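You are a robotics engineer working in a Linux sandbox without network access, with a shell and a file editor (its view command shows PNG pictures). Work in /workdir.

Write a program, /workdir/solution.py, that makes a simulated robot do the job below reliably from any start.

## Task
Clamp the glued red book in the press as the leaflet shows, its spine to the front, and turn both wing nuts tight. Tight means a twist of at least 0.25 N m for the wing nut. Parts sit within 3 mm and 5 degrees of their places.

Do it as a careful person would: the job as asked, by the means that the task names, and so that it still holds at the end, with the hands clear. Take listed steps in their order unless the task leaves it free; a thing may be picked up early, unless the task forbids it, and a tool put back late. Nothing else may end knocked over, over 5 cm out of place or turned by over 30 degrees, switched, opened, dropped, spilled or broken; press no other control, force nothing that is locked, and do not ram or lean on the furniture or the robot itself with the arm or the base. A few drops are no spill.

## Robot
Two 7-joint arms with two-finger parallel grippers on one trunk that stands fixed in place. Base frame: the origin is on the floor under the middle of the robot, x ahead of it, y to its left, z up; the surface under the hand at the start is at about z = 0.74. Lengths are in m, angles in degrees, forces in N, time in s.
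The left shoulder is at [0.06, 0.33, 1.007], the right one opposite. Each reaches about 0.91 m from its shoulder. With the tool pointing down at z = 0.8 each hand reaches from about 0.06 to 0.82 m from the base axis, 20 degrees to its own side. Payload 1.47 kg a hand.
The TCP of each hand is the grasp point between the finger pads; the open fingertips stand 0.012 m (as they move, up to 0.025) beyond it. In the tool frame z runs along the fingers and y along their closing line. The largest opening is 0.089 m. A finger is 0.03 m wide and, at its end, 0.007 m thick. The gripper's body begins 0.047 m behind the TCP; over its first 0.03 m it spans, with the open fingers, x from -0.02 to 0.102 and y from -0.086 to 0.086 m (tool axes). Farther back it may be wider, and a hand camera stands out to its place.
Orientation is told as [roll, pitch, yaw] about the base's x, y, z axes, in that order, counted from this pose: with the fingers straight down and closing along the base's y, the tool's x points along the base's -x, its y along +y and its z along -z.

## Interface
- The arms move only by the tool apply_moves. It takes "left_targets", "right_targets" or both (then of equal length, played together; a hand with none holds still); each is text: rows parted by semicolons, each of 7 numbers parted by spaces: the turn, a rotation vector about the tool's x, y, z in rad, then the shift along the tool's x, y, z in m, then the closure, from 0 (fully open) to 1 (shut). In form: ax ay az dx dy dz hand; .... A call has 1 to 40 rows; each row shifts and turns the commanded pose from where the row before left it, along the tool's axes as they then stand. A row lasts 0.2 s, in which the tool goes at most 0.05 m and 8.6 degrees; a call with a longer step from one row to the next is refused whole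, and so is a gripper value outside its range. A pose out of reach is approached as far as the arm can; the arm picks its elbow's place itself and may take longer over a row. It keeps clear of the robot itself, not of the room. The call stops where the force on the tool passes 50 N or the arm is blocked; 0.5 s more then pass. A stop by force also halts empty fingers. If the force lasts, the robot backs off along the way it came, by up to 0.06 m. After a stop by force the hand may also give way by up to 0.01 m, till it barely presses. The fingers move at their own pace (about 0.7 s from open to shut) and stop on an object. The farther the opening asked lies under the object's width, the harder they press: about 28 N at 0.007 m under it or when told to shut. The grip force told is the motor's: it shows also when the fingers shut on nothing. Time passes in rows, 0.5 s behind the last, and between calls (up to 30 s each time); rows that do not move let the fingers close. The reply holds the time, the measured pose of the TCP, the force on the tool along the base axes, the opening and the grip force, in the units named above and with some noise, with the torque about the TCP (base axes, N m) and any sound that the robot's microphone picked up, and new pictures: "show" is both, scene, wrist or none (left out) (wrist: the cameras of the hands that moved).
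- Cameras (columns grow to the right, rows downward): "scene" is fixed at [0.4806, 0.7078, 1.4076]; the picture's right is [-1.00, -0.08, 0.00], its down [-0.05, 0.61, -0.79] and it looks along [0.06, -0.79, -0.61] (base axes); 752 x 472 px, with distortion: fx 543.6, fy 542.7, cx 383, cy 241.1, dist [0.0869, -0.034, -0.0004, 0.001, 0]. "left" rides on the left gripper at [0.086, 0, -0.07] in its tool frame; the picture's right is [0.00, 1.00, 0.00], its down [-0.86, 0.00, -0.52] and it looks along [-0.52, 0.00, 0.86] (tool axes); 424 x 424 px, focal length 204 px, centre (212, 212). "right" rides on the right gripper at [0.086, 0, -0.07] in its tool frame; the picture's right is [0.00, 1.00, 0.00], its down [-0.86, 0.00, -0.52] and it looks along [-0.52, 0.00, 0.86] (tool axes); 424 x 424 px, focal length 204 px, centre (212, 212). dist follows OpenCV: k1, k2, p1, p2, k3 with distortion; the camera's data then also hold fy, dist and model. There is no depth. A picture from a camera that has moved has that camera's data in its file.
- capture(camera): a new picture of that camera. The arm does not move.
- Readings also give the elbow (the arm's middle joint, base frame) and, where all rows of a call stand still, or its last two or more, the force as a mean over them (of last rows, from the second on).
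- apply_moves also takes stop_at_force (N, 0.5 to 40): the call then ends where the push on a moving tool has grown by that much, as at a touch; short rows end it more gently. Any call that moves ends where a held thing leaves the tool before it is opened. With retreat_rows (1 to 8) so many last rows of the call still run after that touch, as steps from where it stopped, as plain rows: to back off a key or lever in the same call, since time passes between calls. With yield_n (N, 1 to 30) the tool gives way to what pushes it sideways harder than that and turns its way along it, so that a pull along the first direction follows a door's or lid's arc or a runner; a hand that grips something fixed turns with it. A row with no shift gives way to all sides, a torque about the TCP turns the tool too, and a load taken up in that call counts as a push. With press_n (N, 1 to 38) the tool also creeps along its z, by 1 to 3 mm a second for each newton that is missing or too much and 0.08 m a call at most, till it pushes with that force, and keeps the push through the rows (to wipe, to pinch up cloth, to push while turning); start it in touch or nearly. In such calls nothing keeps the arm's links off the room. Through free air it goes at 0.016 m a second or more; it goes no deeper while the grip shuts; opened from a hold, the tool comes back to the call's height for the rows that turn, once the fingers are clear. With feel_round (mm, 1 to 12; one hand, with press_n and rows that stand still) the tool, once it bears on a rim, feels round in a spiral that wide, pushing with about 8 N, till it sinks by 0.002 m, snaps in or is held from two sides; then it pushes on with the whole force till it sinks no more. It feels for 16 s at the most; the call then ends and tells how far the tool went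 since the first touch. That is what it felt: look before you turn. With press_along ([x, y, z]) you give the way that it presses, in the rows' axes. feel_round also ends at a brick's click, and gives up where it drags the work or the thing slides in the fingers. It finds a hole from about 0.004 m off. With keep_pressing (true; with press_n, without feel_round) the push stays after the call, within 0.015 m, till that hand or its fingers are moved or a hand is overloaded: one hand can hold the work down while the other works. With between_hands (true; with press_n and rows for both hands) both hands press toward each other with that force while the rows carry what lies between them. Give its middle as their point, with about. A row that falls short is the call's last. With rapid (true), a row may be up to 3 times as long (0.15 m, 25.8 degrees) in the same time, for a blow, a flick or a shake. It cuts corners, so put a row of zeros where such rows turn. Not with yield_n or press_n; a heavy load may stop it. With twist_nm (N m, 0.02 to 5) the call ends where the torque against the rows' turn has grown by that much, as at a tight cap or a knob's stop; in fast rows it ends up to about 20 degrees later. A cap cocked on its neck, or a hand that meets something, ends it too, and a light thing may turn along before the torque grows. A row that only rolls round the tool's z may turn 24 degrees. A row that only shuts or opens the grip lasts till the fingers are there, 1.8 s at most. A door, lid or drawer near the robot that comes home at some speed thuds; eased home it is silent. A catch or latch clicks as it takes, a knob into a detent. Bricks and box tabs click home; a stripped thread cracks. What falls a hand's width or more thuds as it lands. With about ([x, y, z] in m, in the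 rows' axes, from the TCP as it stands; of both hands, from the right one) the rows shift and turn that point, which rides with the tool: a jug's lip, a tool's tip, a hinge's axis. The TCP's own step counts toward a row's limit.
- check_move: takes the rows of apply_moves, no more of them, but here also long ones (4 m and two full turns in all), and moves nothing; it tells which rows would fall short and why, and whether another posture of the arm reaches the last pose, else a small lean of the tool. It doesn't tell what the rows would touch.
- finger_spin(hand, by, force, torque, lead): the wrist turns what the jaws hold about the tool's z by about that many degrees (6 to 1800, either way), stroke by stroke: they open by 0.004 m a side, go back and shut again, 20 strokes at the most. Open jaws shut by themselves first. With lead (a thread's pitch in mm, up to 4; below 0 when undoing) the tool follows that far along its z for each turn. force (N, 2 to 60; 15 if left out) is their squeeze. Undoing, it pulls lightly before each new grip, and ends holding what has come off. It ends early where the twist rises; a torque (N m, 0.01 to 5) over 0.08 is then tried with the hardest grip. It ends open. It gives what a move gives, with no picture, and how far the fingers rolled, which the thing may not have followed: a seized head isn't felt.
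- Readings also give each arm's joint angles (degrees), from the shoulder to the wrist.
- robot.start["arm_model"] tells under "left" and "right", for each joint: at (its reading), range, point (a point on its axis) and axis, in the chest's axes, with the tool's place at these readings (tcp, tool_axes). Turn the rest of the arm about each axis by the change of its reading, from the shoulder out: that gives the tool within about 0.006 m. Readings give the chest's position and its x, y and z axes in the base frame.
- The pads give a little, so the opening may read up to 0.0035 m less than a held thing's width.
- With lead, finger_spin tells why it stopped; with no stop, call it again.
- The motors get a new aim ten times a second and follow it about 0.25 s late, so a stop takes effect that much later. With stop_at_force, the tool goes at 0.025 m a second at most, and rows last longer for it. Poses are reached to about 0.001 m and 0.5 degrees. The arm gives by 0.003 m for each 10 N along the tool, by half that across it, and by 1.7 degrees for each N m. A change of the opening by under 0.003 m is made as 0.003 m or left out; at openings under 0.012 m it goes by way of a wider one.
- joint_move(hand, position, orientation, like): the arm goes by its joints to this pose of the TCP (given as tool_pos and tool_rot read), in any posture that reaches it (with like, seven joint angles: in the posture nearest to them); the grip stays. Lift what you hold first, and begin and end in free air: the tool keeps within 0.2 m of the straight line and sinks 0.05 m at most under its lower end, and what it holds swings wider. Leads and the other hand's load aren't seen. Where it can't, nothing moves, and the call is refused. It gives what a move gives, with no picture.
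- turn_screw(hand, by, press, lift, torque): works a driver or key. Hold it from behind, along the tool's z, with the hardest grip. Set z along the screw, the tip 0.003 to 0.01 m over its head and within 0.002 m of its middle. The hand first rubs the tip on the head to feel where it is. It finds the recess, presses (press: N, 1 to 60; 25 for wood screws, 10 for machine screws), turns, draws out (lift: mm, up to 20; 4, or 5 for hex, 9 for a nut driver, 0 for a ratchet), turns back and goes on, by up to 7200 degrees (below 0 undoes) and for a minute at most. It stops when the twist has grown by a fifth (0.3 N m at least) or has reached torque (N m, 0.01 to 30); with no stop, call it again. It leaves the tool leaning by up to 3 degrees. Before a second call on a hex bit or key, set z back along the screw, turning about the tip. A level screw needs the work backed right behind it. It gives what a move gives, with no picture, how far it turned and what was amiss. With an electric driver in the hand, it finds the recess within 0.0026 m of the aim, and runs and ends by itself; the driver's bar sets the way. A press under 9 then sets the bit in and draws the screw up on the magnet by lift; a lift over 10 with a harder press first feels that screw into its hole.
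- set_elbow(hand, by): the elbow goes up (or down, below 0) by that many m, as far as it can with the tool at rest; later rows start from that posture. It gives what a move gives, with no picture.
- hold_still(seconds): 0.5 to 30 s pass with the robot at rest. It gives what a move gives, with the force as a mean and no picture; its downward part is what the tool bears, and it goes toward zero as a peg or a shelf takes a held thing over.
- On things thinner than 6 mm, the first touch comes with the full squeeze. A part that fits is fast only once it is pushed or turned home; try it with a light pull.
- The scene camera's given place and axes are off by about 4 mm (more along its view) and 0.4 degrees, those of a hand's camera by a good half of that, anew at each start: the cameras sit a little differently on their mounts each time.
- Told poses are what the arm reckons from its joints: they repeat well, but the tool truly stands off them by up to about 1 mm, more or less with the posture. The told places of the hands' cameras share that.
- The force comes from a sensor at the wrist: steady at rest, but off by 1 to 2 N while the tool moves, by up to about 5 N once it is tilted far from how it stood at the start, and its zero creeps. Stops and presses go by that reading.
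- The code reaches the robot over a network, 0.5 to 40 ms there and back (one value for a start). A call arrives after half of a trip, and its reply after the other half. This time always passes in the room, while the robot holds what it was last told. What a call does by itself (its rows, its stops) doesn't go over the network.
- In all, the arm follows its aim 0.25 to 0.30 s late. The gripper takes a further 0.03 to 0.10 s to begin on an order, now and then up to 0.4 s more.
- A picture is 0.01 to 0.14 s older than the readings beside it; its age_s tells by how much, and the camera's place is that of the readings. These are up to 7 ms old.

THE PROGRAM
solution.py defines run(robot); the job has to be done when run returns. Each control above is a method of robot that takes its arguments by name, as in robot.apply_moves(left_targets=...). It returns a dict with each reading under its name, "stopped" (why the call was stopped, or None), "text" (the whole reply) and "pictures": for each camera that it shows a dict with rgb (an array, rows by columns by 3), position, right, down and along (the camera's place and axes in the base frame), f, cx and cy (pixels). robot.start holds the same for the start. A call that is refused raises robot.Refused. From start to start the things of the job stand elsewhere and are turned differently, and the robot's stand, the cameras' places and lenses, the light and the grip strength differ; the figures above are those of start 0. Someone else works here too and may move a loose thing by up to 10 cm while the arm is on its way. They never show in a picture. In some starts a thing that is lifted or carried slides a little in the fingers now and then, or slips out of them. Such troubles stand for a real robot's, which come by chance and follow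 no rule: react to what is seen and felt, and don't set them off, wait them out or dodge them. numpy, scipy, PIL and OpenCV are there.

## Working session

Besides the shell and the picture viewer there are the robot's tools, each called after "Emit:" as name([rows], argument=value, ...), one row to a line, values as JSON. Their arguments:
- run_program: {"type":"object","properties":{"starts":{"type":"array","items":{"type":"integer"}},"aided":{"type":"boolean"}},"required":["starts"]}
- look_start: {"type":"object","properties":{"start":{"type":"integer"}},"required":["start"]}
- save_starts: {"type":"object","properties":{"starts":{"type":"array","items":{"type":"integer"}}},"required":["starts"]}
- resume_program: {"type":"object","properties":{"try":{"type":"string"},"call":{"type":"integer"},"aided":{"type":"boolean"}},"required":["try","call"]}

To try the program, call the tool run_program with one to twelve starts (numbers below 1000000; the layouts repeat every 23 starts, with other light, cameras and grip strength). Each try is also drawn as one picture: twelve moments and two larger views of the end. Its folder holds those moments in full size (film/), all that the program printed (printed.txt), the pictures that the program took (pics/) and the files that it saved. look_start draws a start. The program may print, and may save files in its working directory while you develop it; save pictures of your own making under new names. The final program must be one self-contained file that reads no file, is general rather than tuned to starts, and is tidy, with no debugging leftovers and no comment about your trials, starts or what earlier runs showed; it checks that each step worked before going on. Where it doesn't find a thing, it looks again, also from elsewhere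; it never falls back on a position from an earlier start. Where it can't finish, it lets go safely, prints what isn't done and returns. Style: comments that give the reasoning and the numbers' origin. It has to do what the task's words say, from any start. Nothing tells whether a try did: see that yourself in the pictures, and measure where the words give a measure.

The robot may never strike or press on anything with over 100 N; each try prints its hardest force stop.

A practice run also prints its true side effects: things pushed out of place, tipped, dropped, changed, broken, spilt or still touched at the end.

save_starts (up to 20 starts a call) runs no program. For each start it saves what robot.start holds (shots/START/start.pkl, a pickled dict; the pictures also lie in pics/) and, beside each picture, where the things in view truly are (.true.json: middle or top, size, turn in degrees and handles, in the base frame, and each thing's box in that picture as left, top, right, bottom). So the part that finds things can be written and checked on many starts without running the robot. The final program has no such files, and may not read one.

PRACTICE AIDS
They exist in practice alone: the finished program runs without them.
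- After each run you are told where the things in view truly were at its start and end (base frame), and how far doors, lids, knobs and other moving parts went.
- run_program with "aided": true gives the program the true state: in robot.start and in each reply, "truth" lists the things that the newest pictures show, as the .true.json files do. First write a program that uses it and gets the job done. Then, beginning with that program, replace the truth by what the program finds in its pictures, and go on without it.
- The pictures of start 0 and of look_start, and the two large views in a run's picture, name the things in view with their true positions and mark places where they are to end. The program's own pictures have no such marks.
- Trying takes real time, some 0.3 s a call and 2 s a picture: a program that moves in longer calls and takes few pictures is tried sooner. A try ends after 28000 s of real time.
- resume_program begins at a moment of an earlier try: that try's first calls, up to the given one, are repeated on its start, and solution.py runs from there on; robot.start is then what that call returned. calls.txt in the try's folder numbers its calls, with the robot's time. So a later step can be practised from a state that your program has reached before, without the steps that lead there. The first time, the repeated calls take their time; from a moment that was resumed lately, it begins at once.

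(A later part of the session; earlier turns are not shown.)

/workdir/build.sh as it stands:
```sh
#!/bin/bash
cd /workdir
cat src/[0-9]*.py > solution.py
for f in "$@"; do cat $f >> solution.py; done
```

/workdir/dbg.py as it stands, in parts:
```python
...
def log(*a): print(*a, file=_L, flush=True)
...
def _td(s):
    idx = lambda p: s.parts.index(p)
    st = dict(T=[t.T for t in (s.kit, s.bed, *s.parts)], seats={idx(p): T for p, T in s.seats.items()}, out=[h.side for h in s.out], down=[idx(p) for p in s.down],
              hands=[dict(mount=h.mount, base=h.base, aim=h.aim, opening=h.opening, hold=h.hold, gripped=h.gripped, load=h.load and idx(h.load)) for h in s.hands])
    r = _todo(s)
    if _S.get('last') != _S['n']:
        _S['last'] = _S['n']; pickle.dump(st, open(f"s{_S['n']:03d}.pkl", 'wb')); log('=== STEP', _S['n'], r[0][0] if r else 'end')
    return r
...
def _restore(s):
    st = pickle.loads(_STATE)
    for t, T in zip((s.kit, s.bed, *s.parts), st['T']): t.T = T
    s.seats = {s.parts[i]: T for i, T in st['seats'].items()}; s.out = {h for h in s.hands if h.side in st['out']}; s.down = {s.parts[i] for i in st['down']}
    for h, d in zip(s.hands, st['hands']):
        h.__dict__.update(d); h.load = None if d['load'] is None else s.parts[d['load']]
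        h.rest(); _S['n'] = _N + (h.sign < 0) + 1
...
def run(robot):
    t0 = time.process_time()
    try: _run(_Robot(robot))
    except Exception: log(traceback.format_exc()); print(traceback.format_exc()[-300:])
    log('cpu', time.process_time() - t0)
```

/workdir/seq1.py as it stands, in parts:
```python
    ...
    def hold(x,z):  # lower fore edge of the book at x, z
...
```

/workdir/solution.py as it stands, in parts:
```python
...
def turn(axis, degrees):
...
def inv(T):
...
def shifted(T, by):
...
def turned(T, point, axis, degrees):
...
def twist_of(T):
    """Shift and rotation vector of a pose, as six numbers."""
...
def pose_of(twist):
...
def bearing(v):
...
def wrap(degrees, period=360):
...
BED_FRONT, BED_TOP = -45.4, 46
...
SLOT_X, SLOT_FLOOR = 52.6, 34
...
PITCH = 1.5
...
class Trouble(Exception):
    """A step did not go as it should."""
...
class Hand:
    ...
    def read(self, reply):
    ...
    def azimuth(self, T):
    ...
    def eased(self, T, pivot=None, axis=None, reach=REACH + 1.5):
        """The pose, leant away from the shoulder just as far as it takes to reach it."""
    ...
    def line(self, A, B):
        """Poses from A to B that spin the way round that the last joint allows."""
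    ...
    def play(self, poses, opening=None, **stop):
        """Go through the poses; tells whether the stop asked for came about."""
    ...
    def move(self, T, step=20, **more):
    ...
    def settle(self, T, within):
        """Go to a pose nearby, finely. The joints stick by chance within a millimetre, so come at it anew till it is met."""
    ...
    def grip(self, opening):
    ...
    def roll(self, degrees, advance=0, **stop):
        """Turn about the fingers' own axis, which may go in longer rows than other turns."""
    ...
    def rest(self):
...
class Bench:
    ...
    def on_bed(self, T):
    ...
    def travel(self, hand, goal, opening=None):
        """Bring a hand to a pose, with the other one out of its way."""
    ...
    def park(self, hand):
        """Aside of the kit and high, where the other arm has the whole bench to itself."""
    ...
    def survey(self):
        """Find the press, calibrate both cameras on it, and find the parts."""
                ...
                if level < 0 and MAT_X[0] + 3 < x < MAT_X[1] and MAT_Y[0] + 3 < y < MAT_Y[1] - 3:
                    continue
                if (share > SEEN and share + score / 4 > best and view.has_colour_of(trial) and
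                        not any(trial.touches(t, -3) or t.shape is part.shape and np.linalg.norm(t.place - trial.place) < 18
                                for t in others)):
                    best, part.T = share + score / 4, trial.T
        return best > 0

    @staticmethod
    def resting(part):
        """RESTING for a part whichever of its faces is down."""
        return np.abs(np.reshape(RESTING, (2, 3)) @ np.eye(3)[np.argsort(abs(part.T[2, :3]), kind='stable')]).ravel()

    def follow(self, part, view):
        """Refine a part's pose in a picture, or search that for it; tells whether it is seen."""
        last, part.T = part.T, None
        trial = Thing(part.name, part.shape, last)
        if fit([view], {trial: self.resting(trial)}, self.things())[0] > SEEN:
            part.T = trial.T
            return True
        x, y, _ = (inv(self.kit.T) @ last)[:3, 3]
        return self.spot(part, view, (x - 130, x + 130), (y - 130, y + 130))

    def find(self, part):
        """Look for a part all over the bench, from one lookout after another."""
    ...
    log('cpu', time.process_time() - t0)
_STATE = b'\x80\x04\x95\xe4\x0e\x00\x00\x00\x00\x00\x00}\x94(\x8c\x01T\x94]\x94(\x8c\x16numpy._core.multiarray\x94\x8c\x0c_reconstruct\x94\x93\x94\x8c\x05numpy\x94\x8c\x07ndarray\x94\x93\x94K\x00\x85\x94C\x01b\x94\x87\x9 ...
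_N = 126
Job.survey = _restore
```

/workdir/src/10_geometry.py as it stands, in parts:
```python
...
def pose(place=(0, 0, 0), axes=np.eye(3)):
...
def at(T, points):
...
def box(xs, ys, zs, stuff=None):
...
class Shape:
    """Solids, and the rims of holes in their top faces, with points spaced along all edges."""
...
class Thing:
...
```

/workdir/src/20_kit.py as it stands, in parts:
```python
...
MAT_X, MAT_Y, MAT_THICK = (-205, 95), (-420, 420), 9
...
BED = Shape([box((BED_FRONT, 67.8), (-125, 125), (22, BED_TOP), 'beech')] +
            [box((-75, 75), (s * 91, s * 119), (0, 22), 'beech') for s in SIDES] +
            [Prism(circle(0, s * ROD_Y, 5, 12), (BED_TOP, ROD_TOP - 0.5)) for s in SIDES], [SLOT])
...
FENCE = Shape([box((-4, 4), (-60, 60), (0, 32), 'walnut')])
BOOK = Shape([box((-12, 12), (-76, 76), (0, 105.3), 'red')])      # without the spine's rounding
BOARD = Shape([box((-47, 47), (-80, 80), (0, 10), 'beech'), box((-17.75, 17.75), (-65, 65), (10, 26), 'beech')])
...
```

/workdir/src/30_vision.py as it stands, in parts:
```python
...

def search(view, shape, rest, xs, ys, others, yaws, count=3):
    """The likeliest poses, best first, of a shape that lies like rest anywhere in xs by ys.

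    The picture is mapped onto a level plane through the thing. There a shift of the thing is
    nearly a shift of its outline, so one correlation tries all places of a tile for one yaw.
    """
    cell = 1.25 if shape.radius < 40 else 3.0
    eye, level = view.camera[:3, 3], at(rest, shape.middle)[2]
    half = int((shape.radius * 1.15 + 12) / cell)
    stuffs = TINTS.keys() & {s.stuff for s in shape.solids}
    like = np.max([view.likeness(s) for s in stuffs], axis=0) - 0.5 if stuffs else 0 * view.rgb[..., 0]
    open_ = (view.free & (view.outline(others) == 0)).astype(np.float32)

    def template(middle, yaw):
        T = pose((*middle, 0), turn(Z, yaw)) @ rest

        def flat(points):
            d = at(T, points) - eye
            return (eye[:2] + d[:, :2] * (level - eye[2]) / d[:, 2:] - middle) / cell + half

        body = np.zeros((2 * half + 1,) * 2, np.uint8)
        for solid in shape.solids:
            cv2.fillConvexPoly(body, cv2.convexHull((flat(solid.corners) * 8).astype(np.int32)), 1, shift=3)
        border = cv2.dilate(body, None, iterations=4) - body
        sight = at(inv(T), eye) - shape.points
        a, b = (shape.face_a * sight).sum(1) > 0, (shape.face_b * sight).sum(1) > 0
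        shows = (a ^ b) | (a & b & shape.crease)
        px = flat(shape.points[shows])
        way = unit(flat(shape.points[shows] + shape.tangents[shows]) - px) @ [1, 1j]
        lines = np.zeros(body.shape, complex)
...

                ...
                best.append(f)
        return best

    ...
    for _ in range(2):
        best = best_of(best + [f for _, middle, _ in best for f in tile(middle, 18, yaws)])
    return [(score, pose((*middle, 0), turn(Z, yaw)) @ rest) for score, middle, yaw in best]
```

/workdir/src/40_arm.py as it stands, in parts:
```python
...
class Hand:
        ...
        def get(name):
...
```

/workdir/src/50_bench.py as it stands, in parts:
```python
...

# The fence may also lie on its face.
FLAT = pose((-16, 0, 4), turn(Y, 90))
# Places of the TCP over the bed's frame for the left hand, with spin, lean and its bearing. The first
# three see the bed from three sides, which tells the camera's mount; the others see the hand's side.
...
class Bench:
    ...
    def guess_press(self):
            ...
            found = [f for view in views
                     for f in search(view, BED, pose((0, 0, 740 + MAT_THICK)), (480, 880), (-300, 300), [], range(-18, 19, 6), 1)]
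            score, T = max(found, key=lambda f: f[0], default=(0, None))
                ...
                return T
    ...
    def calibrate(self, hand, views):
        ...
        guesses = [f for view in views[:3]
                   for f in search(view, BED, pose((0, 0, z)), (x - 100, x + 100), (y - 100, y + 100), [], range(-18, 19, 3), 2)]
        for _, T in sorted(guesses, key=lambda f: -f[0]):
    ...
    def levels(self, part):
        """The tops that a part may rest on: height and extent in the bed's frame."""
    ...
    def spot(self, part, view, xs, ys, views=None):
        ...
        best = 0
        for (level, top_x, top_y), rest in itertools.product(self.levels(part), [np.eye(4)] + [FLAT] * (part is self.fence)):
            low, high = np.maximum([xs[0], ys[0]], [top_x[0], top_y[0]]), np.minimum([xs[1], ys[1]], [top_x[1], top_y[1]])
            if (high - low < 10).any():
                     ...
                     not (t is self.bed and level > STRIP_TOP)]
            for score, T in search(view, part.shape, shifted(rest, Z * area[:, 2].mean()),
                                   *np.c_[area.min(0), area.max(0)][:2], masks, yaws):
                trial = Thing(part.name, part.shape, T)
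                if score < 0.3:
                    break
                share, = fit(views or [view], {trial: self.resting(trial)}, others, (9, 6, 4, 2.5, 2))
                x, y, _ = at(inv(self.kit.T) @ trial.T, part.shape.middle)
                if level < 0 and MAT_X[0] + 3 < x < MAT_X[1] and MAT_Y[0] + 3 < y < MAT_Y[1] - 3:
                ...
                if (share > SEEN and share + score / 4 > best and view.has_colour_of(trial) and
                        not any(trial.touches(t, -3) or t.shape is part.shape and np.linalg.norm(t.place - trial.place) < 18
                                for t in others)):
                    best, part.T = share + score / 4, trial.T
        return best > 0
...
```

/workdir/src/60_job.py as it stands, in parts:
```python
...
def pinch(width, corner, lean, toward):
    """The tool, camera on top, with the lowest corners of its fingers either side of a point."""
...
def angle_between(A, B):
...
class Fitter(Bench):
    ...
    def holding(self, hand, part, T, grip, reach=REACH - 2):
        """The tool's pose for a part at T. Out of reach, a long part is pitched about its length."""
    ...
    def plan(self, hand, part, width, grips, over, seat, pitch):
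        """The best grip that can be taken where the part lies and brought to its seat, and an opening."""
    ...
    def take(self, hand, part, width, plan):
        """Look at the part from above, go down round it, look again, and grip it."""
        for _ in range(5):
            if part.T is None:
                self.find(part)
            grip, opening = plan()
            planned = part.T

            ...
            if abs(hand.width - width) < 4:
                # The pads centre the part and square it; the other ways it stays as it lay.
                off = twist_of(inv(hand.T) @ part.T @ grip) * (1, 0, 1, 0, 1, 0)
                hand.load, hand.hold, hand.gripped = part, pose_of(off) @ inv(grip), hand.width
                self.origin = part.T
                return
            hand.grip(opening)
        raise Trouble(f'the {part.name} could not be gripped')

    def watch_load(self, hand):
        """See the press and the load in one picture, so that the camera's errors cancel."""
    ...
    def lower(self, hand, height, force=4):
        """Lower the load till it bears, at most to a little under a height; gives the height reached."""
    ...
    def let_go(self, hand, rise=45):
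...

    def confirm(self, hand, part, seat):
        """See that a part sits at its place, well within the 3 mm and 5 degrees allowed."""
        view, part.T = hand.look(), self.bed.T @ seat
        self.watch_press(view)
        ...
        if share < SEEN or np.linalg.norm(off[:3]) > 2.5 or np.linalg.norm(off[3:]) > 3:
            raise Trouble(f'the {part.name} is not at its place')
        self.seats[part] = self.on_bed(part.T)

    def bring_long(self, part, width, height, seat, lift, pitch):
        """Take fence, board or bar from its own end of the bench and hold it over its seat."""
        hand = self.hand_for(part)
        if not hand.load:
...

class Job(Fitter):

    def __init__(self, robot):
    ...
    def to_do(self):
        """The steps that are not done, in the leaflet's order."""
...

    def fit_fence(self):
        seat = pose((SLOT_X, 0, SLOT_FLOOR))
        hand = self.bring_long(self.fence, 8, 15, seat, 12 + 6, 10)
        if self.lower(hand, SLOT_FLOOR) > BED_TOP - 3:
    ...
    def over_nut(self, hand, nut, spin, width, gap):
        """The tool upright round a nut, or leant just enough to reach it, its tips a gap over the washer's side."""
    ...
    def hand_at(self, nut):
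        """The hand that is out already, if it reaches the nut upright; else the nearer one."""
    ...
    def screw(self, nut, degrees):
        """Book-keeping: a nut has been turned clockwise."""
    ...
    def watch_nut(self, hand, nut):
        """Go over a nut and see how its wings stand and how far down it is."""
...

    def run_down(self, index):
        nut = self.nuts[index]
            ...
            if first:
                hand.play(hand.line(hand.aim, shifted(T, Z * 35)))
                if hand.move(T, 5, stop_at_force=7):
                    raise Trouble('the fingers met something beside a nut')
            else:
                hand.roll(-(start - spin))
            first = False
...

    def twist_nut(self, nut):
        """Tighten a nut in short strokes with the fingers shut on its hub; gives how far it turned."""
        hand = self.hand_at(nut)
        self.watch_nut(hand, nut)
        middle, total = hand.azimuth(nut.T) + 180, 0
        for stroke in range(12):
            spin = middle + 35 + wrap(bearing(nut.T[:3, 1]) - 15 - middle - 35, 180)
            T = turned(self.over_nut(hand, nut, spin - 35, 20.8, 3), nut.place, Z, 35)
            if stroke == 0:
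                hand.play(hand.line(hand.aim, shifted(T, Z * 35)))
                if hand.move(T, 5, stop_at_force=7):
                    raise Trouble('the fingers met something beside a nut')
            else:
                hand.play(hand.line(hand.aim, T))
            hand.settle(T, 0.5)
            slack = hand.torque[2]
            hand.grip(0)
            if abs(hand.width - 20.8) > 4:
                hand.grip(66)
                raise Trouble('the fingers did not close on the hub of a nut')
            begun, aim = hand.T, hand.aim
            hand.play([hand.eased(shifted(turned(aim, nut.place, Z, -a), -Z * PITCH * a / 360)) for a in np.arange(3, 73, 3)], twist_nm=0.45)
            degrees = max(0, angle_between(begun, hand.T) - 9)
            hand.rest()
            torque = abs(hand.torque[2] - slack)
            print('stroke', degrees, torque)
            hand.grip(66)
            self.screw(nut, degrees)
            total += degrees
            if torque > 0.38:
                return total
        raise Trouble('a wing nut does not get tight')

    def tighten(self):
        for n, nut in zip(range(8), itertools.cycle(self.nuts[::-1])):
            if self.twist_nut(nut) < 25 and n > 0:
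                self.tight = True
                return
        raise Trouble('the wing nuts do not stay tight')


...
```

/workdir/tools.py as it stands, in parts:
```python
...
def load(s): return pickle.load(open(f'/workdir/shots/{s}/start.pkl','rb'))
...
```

```bash
cd /workdir
python3 - <<'P'
import re
p='src/60_job.py'; s=open(p).read()
a=s.index("    def twist_nut(self, nut):")
s=s[:a]+'''    def twist_nut(self, nut):
        """Tighten a nut in short strokes with the fingers shut on its hub; gives how far it turned."""
        hand = self.hand_at(nut)
        self.watch_nut(hand, nut)
        middle, total = hand.azimuth(nut.T) + 180, 0
        for stroke in range(12):
            spin = middle + 35 + wrap(bearing(nut.T[:3, 1]) - 15 - middle - 35, 180)
            T = turned(self.over_nut(hand, nut, spin - 35, 20.8, 3), nut.place, Z, 35)
            if stroke == 0:
                self.straddle(hand, T)
            else:
                hand.play(hand.line(hand.aim, T))
            hand.settle(T, 0.5)
            slack = hand.torque[2]
            hand.grip(0)
            if abs(hand.width - 20.8) > 4:
                raise Trouble('the fingers did not close on the hub of a nut')
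            begun = hand.T

            def wound(degrees):
                return hand.eased(shifted(turned(begun, nut.place, Z, -degrees), -Z * PITCH * degrees / 360))

            hand.play([wound(a) for a in range(3, 73, 3)], twist_nm=0.3)
            # A stop takes the load off the hand, so the twist is built up anew in small steps and read at rest.
            for degrees in np.arange(angle_between(begun, hand.T) + 1, 77, 1.5):
                hand.play([wound(degrees)] * 3)
                if abs(hand.torque[2] - slack) > TIGHT:
                    break
            tight = abs(hand.torque[2] - slack) > TIGHT
            degrees = max(0, angle_between(begun, hand.T) - 9)
            hand.grip(66)
            self.screw(nut, degrees)
            total += degrees
            if tight:
                return total
        raise Trouble('a wing nut does not get tight')

    def tighten(self):
        """In turn, since the bar rocks on the batten, until one is still tight after the other's turn."""
        for n, nut in zip(range(8), itertools.cycle(self.nuts[::-1])):
            if self.twist_nut(nut) < 25 and n > 1:
                self.tight = True
                return
        raise Trouble('the wing nuts do not stay tight')

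    # When things go wrong

    def back_off(self):
        """Lift a load clear; an empty hand opens and draws back the way its fingers point."""
        for hand in self.out:
            with self.trying():
                if not hand.load:
                    hand.grip(max(hand.opening, hand.width + 12))
                hand.move(shifted(hand.aim, 30 * (Z if hand.load else -hand.aim[:3, 2])), 5)

    @contextlib.contextmanager
    def trying(self):
        try:
            yield
        except (Trouble, self.robot.Refused) as trouble:
            print(f'Mishap: {trouble}')

    def work(self):
        """Do the first step that isn't done, over and over; each step begins by looking."""
        for _ in range(MISHAPS):
            with self.trying():
                if self.bed.T is None:
                    self.survey()
                while self.to_do():
                    self.to_do()[0][1]()
                return
            self.back_off()

    def leave(self):
        """Put back what is still in hand, and take the hands away."""
        for hand in list(self.out):
            if hand.load:
                with self.trying():
                    self.travel(hand, self.holding(hand, hand.load, shifted(self.origin, Z * 35), inv(hand.hold)))
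                    self.lower(hand, self.on_bed(self.origin)[2, 3])
                    self.let_go(hand)
            with self.trying():
                self.park(hand)


def run(robot):
    job = Job(robot)
    job.work()
    job.leave()
    missing = [name for name, _ in job.to_do()]
    print('Not done: ' + ', '.join(missing) if missing else 'The book is clamped and both wing nuts are tight.')
'''
s=s.replace('''                hand.play(hand.line(hand.aim, shifted(T, Z * 35)))
                if hand.move(T, 5, stop_at_force=7):
                    raise Trouble('the fingers met something beside a nut')
            else:
                hand.roll(''','''                self.straddle(hand, T)
            else:
                hand.roll(''')
s=s.replace('''    def run_down(self, index):''','''    @staticmethod
    def straddle(hand, T):
        hand.play(hand.line(hand.aim, shifted(T, Z * 35)))
        if hand.move(T, 5, stop_at_force=7):
            raise Trouble('the fingers met something beside a nut')

    def run_down(self, index):''')
s=s.replace('''class Job(Fitter):
''','''# Asked is 0.25 N m. This leaves room for the sensor's error, and is far from what strips a thread.
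TIGHT = 0.45
MISHAPS = 8


class Job(Fitter):
''')
open(p,'w').write(s)
P
cat > res.sh <<'E'
#!/bin/bash
# res.sh RUN CALL : build a solution that goes on from that saved step
cd /workdir; ./build.sh dbg.py
python3 - <<P >> solution.py
import glob
b=open(glob.glob('runs/$1*/s%03d.pkl'%$2)[0],'rb').read()
print('_STATE =',repr(b));print('_N = $2');print('Job.survey = _restore')
P
E
ls runs/029*/ | grep pkl; grep -n -B1 -A2 "^ *32[0-4] " runs/029*/calls.txt | cut -c1-150 | head -20; grep -n "^32[0-9]" runs/029*/log.txt | cut -c1-170
```

```text
s128.pkl
s150.pkl
s173.pkl
s199.pkl
s225.pkl
s276.pkl
s327.pkl
319-319 506.7 s apply_moves
320:320 509.3 s apply_moves
321:321 510.4 s apply_moves
322:322 512.0 s apply_moves
323:323 513.2 s apply_moves
324:324 515.1 s apply_moves
325-325 516.1 s joint_move
326-326 517.2 s apply_moves
204:320   502s run_down/roll/play                         r [  -0.4 -104.5  149.6] w65.7 F[ 0.5 -0.1  0.2] Tz0.00 q[ 10  34  18  83 -11  64 -89]
205:321   503s run_down/grip/play                         r [  -0.5 -104.5  149.7] w27.6 F[ 0.6 -0.1  0.3] Tz0.01 q[ 10  34  17  83 -11  64 -89]
206:322   506s run_down/roll/play                         r [  -0.1 -104.5  148.7] w27.9 F[0.6 0.1 0.4] Tz0.05 q[ 34  34 -14  82   9  65  90]
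207:323   507s run_down/grip/play                         r [  -0.1 -104.6  148.6] w66.0 F[ 0.4 -0.2  0. ] Tz0.01 q[ 34  34 -14  82   9  65  90]
208:324   509s run_down/roll/play                         r [  -0.4 -105.3  148.7] w66.0 F[ 0.  -0.2  0.3] Tz0.00 q[ 10  34  17  83 -10  64 -89]
209:325   510s run_down/grip/play                         r [  -0.4 -105.   148.3] w27.9 F[-0.1 -0.6  0. ] Tz0.02 q[ 10  34  17  83 -10  64 -89]
210:326   512s run_down/roll/play                         r [   0.1 -105.3  148.2] w27.9 F[ 1.8 -0.4  0.6] Tz0.03 q[ 20  33   3  83  -2  64 -11]
211:327   513s run_down/grip/play                         r [  -0.4 -105.   147.9] w66.3 F[-0.1 -0.5 -0.1] Tz0.01 q[ 20  33   3  83  -2  64 -11]
213:328   515s twist_nut/watch_nut/travel/cross/move/play r [   0.  -105.   197.4] w66.3 F[ 0.7 -0.1  0.1] Tz0.01 q[ 20  31   3  78  -2  71 -12]
214:329   516s ten/twist_nut/watch_nut/travel/cross/swing r [   0.  -105.3  199.7] w66.3 F[ 0.7  0.2 -0.1] Tz0.00 q[22 31  1 78 -1 71  0]
```

```bash
cd /workdir; python3 - <<'P'
p='src/20_kit.py'; s=open(p).read()
s=s.replace('''BOOK = Shape(''','''LYING_FENCE = Shape([box((-16, 16), (-60, 60), (0, 8), 'walnut')])
BOOK = Shape(''')
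open(p,'w').write(s)

p='src/50_bench.py'; s=open(p).read()
s=s.replace('''# The fence may also lie on its face.
FLAT = pose((-16, 0, 4), turn(Y, 90))
''','')
s=s.replace('''        for (level, top_x, top_y), rest in itertools.product(self.levels(part), [np.eye(4)] + [FLAT] * (part is self.fence)):
''','''        shapes = (FENCE, LYING_FENCE) if part is self.fence else (part.shape,)
        for (level, top_x, top_y), shape in itertools.product(self.levels(part), shapes):
''')
s=s.replace('''            for score, T in search(view, part.shape, shifted(rest, Z * area[:, 2].mean()),
                                   *np.c_[area.min(0), area.max(0)][:2], masks, yaws):
                trial = Thing(part.name, part.shape, T)
''','''            for score, T in search(view, shape, area[:, 2].mean(), *np.c_[area.min(0), area.max(0)][:2], masks, yaws):
                trial = Thing(part.name, shape, T)
''')
s=s.replace("x, y, _ = at(inv(self.kit.T) @ trial.T, part.shape.middle)","x, y, _ = at(inv(self.kit.T), trial.place)")
s=s.replace("t.shape is part.shape and np.linalg.norm","t.shape is shape and np.linalg.norm")
s=s.replace("best, part.T = share + score / 4, trial.T","best, part.shape, part.T = share + score / 4, shape, trial.T")
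s=s.replace("search(view, BED, pose((0, 0, 740 + MAT_THICK)),","search(view, BED, 740 + MAT_THICK,")
s=s.replace("search(view, BED, pose((0, 0, z)),","search(view, BED, z,")
open(p,'w').write(s)

p='src/30_vision.py'; s=open(p).read()
s=s.replace("def search(view, shape, rest, xs, ys, others, yaws, count=3):","def search(view, shape, height, xs, ys, others, yaws, count=3):")
s=s.replace("of a shape that lies like rest anywhere in xs by ys.","of a shape that stands at a height anywhere in xs by ys.")
s=s.replace("at(rest, shape.middle)[2]","height + shape.middle[2]")
s=s.replace("T = pose((*middle, 0), turn(Z, yaw)) @ rest","T = pose((*middle, height), turn(Z, yaw))")
s=s.replace("pose((*middle, 0), turn(Z, yaw)) @ rest) for score","pose((*middle, height), turn(Z, yaw))) for score")
open(p,'w').write(s)
P
grep -n "rest\b" src/30_vision.py; cat tp.py; python3 - <<'P'
import json,glob
for n in range(23):
    f=glob.glob(f'/workdir/shots/{n}/pics/*scene*.true.json')
    d=json.load(open(f[0])); 
    L=d if isinstance(d,list) else d.get('things') or list(d.values())[0]
    bed=[u for u in L if u['name']=='book press bed'][0]
    print(n,[round(v*1000) for v in bed['centre'][:2]],[(u['name'][:9],[round((u['centre'][i]-bed['centre'][i])*1000) for i in (0,1)],u.get('yaw')) for u in L if u['name'] in('fence strip','glued book','pressing board','cross bar')])
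P
```

```text
from dev import *
import sys,time
class R:
    class Refused(Exception): pass
def make(s):
    r=R();r.start=tools.load(s%23);J=Job(r);th=true_things(s)
    J.kit.T=J.bed.T=th[0].T
    for t in th[2:]:
        p=next(p for p in J.parts if p.shape is t.shape and p.T is None);p.T=t.T
    return J
class Done(Exception): pass
def plans(J):
    out=[]
    def take(hand,part,width,plan):
        g,o=plan();lean=np.degrees(np.arccos(-g[2,2]));here=J.holding(hand,part,part.T,g)
        out.append(f'{part.name[:2]} L{lean:.0f} y{g[1,3]:.0f} +{o-width:.0f} k{angle_between(here,part.T@g):.0f} w{hand.wind(here):.0f}');raise Done
    J.take=take
    seats=[(J.fence,pose((SLOT_X,0,34))),(J.book,pose((48.6,0,58),turn(Y,-90))),(J.board,pose((0.5,0,70))),(J.bar,pose((0,0,96)))]+[(J.washers[i],pose((0,SIDES[i]*105,118))) for i in (0,1)]+[(J.nuts[i],pose((0,SIDES[i]*105,127.8))) for i in (0,1)]
    steps=[J.fit_fence,J.lay_book,J.lay_board,J.fit_bar]+[functools.partial(f,i) for f in (J.fit_washer,J.start_nut) for i in (0,1)]
    for st,(p,seat) in zip(steps,seats):
        if p.T is None: out.append('none');continue
        try: st()
        except Done: pass
        except Trouble as e: out.append('FAIL '+p.name)
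        p.T=J.bed.T@seat;J.seats[p]=seat
    return out
if __name__=='__main__':
  for s in map(int,sys.argv[1:]) if sys.argv[1:] else range(23):
    t0=time.time();J=make(s);print(s,J.kit.place[:2].round().astype(int),'|'.join(plans(J)),f'{time.time()-t0:.0f}s')
0 [685, -85] [('fence str', [-119, 355], -171.0), ('glued boo', [40, 270], 0.0), ('pressing ', [-82, 232], -102.0), ('cross bar', [41, -332], 93.0)]
1 [635, 15] [('fence str', [-177, 270], -90.0), ('glued boo', [40, 270], 0.0), ('pressing ', [-56, 324], -107.0), ('cross bar', [30, -280], -90.0)]
2 [685, -35] [('fence str', [-192, 219], -69.0), ('glued boo', [40, 270], 0.0), ('pressing ', [-80, 270], -90.0), ('cross bar', [36, -301], 81.0)]Traceback (most recent call last):
  File "<stdin>", line 6, in <module>
IndexError: list index out of range
```

```bash
cd /workdir; python3 - <<'P'
p='src/60_job.py'; s=open(p).read()
s=s.replace('''    def fit_fence(self):
        seat = pose((SLOT_X, 0, SLOT_FLOOR))
''','''    def raise_fence(self):
        """A lying fence offers only its edges. Laid to jut out over the bed's front, it offers its faces."""
        fence, jutting = self.fence, pose((BED_FRONT + 4.5, 0, BED_TOP))
        hand = self.bring_long(fence, 32, 1.5, jutting, 8, 8)
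        self.lower(hand, BED_TOP)
        self.let_go(hand)
        self.inspect(hand, fence, jutting)
        # The fingers slope by 20 degrees to keep the knuckles off the mat, and tip the fence up as they shut.
        tipped = fence.T @ turned(pose((16, 0, 4), turn(Y, -90)), (16, 0, 0), Y, 20)
        grip = pinch(8, Z * 23, 25, -90)
        self.travel(hand, tipped @ shifted(grip, Z * 35), 38)
        if hand.move(tipped @ grip, 4, stop_at_force=5):
            raise Trouble('the fingers did not get round the fence')
        hand.grip(0)
        if abs(hand.width - 8) > 4:
            raise Trouble('the fingers did not get the fence by its faces')
        fence.shape, fence.T = FENCE, tipped
        self.hold(hand, fence, grip)

    def fit_fence(self):
        if self.fence.shape is LYING_FENCE:
            self.raise_fence()
        seat = pose((SLOT_X, 0, SLOT_FLOOR))
''')
s=s.replace('''                # The pads centre the part and square it; the other ways it stays as it lay.
                off = twist_of(inv(hand.T) @ part.T @ grip) * (1, 0, 1, 0, 1, 0)
                hand.load, hand.hold, hand.gripped = part, pose_of(off) @ inv(grip), hand.width
                self.origin = part.T
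                return
''','''                return self.hold(hand, part, grip)
''')
s=s.replace('''    def watch_load(self, hand):''','''    def hold(self, hand, part, grip):
        """The pads centre a part and square it; the other ways it stays as it lay."""
        off = twist_of(inv(hand.T) @ part.T @ grip) * (1, 0, 1, 0, 1, 0)
        hand.load, hand.hold, hand.gripped = part, pose_of(off) @ inv(grip), hand.width
        self.origin = part.T

    def watch_load(self, hand):''')
s=s.replace('''    def confirm(self, hand, part, seat):
        """See that a part sits at its place, well within the 3 mm and 5 degrees allowed."""
''','''    def inspect(self, hand, part, seat):
        """See that a part sits at its place, well within the 3 mm and 5 degrees allowed."""
''')
s=s.replace('''            raise Trouble(f'the {part.name} is not at its place')
        self.seats[part]''','''            raise Trouble(f'the {part.name} is not at its place')

    def confirm(self, hand, part, seat):
        self.seats.pop(part, None)
        self.inspect(hand, part, seat)
        self.seats[part]''')
s=s.replace('''        for _ in range(5):
            if part.T is None:
                self.find(part)
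            grip, opening = plan()
''','''        shape = part.shape
        for _ in range(5):
            if part.T is None:
                self.find(part)
            if part.shape is not shape:
                raise Trouble(f'the {part.name} has fallen over')
            grip, opening = plan()
''')
s=s.replace('''                while self.to_do():
''','''                while self.to_do():
                    for part in self.parts:
                        if part.T is None:
                            self.find(part)
''')
open(p,'w').write(s)
P
python3 - <<'P'
p='/workdir/dbg.py'; s=open(p).read()
s=s.replace("log(traceback.format_exc()); print(traceback.format_exc()[-300:])","log(traceback.format_exc()); print(traceback.format_exc()[-500:])")
s=s.replace("down=[idx(p) for p in s.down],","down=[idx(p) for p in s.down], lying=s.fence.shape is LYING_FENCE,")
s=s.replace("    for h, d in zip(s.hands, st['hands']):","    if st.get('lying'): s.fence.shape = LYING_FENCE\n    for h, d in zip(s.hands, st['hands']):")
open(p,'w').write(s)
P
./build.sh dbg.py; python3 -c "import ast;ast.parse(open('/workdir/solution.py').read())"
```

```text
(no output)
```

Emit:
run_program(starts=[1,5,7,0], aided=true)

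```text
start 1: the program ran to its end; ended at 387 s after 281 calls; force stops 1, the hardest at 50 N; side effects: none; picture: runs/030_start1/film.png
truly, at the start (base frame, m): fence strip middle [0.458, 0.285, 0.765], turned -90.0 degrees; glued book middle [0.675, 0.285, 0.803], turned 0.0 degrees; pressing board middle [0.579, 0.339, 0.762], turned -107.0 degrees; cross bar middle [0.665, -0.265, 0.76], turned -90.0 degrees; washer middle [0.578, -0.205, 0.758], turned -90.0 degrees; washer middle [0.578, -0.305, 0.758], turned -90.0 degrees; wing nut middle [0.478, -0.205, 0.762], turned 116.0 degrees; wing nut middle [0.482, -0.362, 0.762], turned -107.0 degrees; press kit board middle [0.58, 0.015, 0.759], turned -90.0 degrees; book press bed middle [0.635, 0.015, 0.814], turned -90.0 degrees
truly, at the end (base frame, m): fence strip middle [0.689, 0.016, 0.799], turned -90.0 degrees; glued book middle [0.63, 0.017, 0.807], turned -160.0 degrees; pressing board middle [0.637, 0.015, 0.832], turned 90.0 degrees; cross bar middle [0.635, 0.015, 0.856], turned -90.0 degrees; washer middle [0.635, 0.121, 0.868], turned -61.0 degrees; washer middle [0.635, -0.09, 0.868], turned -83.0 degrees; wing nut middle [0.646, -0.083, 0.885], turned -126.0 degrees; wing nut middle [0.635, 0.121, 0.89], turned -143.0 degrees
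Mishap: the wing nut is not at its place
Mishap: the right arm did not get where it should
Mishap: the wing nut is not where it should be in the fingers
Mishap: the wing nut is not where it should be in the fingers
Mishap: the wing nut is not where it should be in the fingers
Mishap: the wing nut is not where it should be in the fingers
Mishap: the wing nut is not where it should be in the fingers
Mishap: the wing nut is not where it should be in the fingers
Not done: right wing nut on its rod, left wing nut run down, right wing nut run down, wing nuts tight

start 5: the program ran to its end; ended at 196 s after 127 calls; force stops 0; side effects: none; picture: runs/030_start5/film.png
truly, at the start (base frame, m): fence strip middle [0.448, 0.292, 0.744], turned -75.0 degrees; glued book middle [0.725, 0.385, 0.803], turned 0.0 degrees; pressing board middle [0.59, 0.483, 0.762], turned 98.0 degrees; cross bar middle [0.715, -0.165, 0.76], turned -90.0 degrees; washer middle [0.628, -0.105, 0.758], turned -90.0 degrees; washer middle [0.628, -0.205, 0.758], turned -90.0 degrees; wing nut middle [0.538, -0.061, 0.762], turned 162.0 degrees; wing nut middle [0.543, -0.28, 0.762], turned -154.0 degrees; press kit board middle [0.63, 0.115, 0.759], turned -90.0 degrees; book press bed middle [0.685, 0.115, 0.814], turned -90.0 degrees
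truly, at the end (base frame, m): fence strip middle [0.738, 0.115, 0.799], turned -90.0 degrees; glued book middle [0.68, 0.116, 0.807], turned 171.0 degrees; pressing board middle [0.59, 0.483, 0.762], turned 98.0 degrees; cross bar middle [0.715, -0.165, 0.76], turned -90.0 degrees; washer middle [0.628, -0.105, 0.758], turned -90.0 degrees; washer middle [0.628, -0.205, 0.758], turned -90.0 degrees; wing nut middle [0.538, -0.061, 0.762], turned 162.0 degrees; wing nut middle [0.543, -0.28, 0.762], turned -154.0 degrees
Mishap: the fence is not where it should be in the fingers
Mishap: the fence is not at its place
Mishap: the fence lies where the hand cannot take it
Mishap: the fence lies where the hand cannot take it
Mishap: the fence lies where the hand cannot take it
Mishap: the fence lies where the hand cannot take it
Mishap: the fence lies where the hand cannot take it
Mishap: the fence lies where the hand cannot take it
Not done: fence in its slot, pressing board on the book, cross bar on the rods, left washer on its rod, right washer on its rod, left wing nut on its rod, right wing nut on its rod, left wing nut run down, right wing nut run down, wing nuts tight

start 7: the program ran to its end; ended at 169 s after 109 calls; force stops 0; side effects: none; picture: runs/030_start7/film.png
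truly, at the start (base frame, m): fence strip middle [0.558, 0.385, 0.765], turned -90.0 degrees; glued book middle [0.775, 0.385, 0.803], turned 0.0 degrees; pressing board middle [0.665, 0.395, 0.762], turned -179.0 degrees; cross bar middle [0.765, -0.165, 0.76], turned -90.0 degrees; washer middle [0.678, -0.105, 0.758], turned -90.0 degrees; washer middle [0.678, -0.205, 0.758], turned -90.0 degrees; wing nut middle [0.579, -0.133, 0.762], turned -68.0 degrees; wing nut middle [0.559, -0.281, 0.762], turned -27.0 degrees
truly, at the end (base frame, m): fence strip middle [0.79, 0.115, 0.799], turned 90.0 degrees; glued book middle [0.731, 0.115, 0.807], turned -173.0 degrees; pressing board middle [0.665, 0.395, 0.762], turned -179.0 degrees; cross bar middle [0.765, -0.165, 0.76], turned -90.0 degrees; washer middle [0.678, -0.105, 0.758], turned -90.0 degrees; washer middle [0.678, -0.205, 0.758], turned -90.0 degrees; wing nut middle [0.579, -0.133, 0.762], turned -68.0 degrees; wing nut middle [0.559, -0.281, 0.762], turned -27.0 degrees
Mishap: the fence is not where it should be in the fingers
Mishap: the fence is not at its place
Mishap: the fence lies where the hand cannot take it
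Mishap: the fence lies where the hand cannot take it
Mishap: the fence lies where the hand cannot take it
Mishap: the fence lies where the hand cannot take it
Mishap: the fence lies where the hand cannot take it
Mishap: the fence lies where the hand cannot take it
Not done: fence in its slot, pressing board on the book, cross bar on the rods, left washer on its rod, right washer on its rod, left wing nut on its rod, right wing nut on its rod, left wing nut run down, right wing nut run down, wing nuts tight

start 0: the program ran to its end; ended at 164 s after 102 calls; force stops 0; side effects: none; picture: runs/030_start0/film.png
truly, at the start (base frame, m): fence strip middle [0.566, 0.27, 0.765], turned -171.0 degrees; glued book middle [0.725, 0.185, 0.803], turned 0.0 degrees; pressing board middle [0.603, 0.147, 0.762], turned -102.0 degrees; cross bar middle [0.726, -0.417, 0.76], turned 93.0 degrees; washer middle [0.628, -0.305, 0.758], turned -90.0 degrees; washer middle [0.628, -0.405, 0.758], turned -90.0 degrees; wing nut middle [0.55, -0.269, 0.762], turned 118.0 degrees; wing nut middle [0.535, -0.374, 0.762], turned -32.0 degrees; press kit board middle [0.63, -0.085, 0.759], turned -90.0 degrees; book press bed middle [0.685, -0.085, 0.814], turned -90.0 degrees
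truly, at the end (base frame, m): fence strip middle [0.74, -0.085, 0.799], turned 90.0 degrees; glued book middle [0.681, -0.084, 0.807], turned 179.0 degrees; pressing board middle [0.603, 0.147, 0.762], turned -102.0 degrees; cross bar middle [0.726, -0.417, 0.76], turned 93.0 degrees; washer middle [0.628, -0.305, 0.758], turned -90.0 degrees; washer middle [0.628, -0.405, 0.758], turned -90.0 degrees; wing nut middle [0.55, -0.269, 0.762], turned 118.0 degrees; wing nut middle [0.535, -0.374, 0.762], turned -32.0 degrees
Mishap: the fence is not at its place
Mishap: the fence lies where the hand cannot take it
Mishap: the fence lies where the hand cannot take it
Mishap: the fence lies where the hand cannot take it
Mishap: the fence lies where the hand cannot take it
Mishap: the fence lies where the hand cannot take it
Mishap: the fence lies where the hand cannot take it
Mishap: the fence lies where the hand cannot take it
Not done: fence in its slot, pressing board on the book, cross bar on the rods, left washer on its rod, right washer on its rod, left wing nut on its rod, right wing nut on its rod, left wing nut run down, right wing nut run down, wing nuts tight
```

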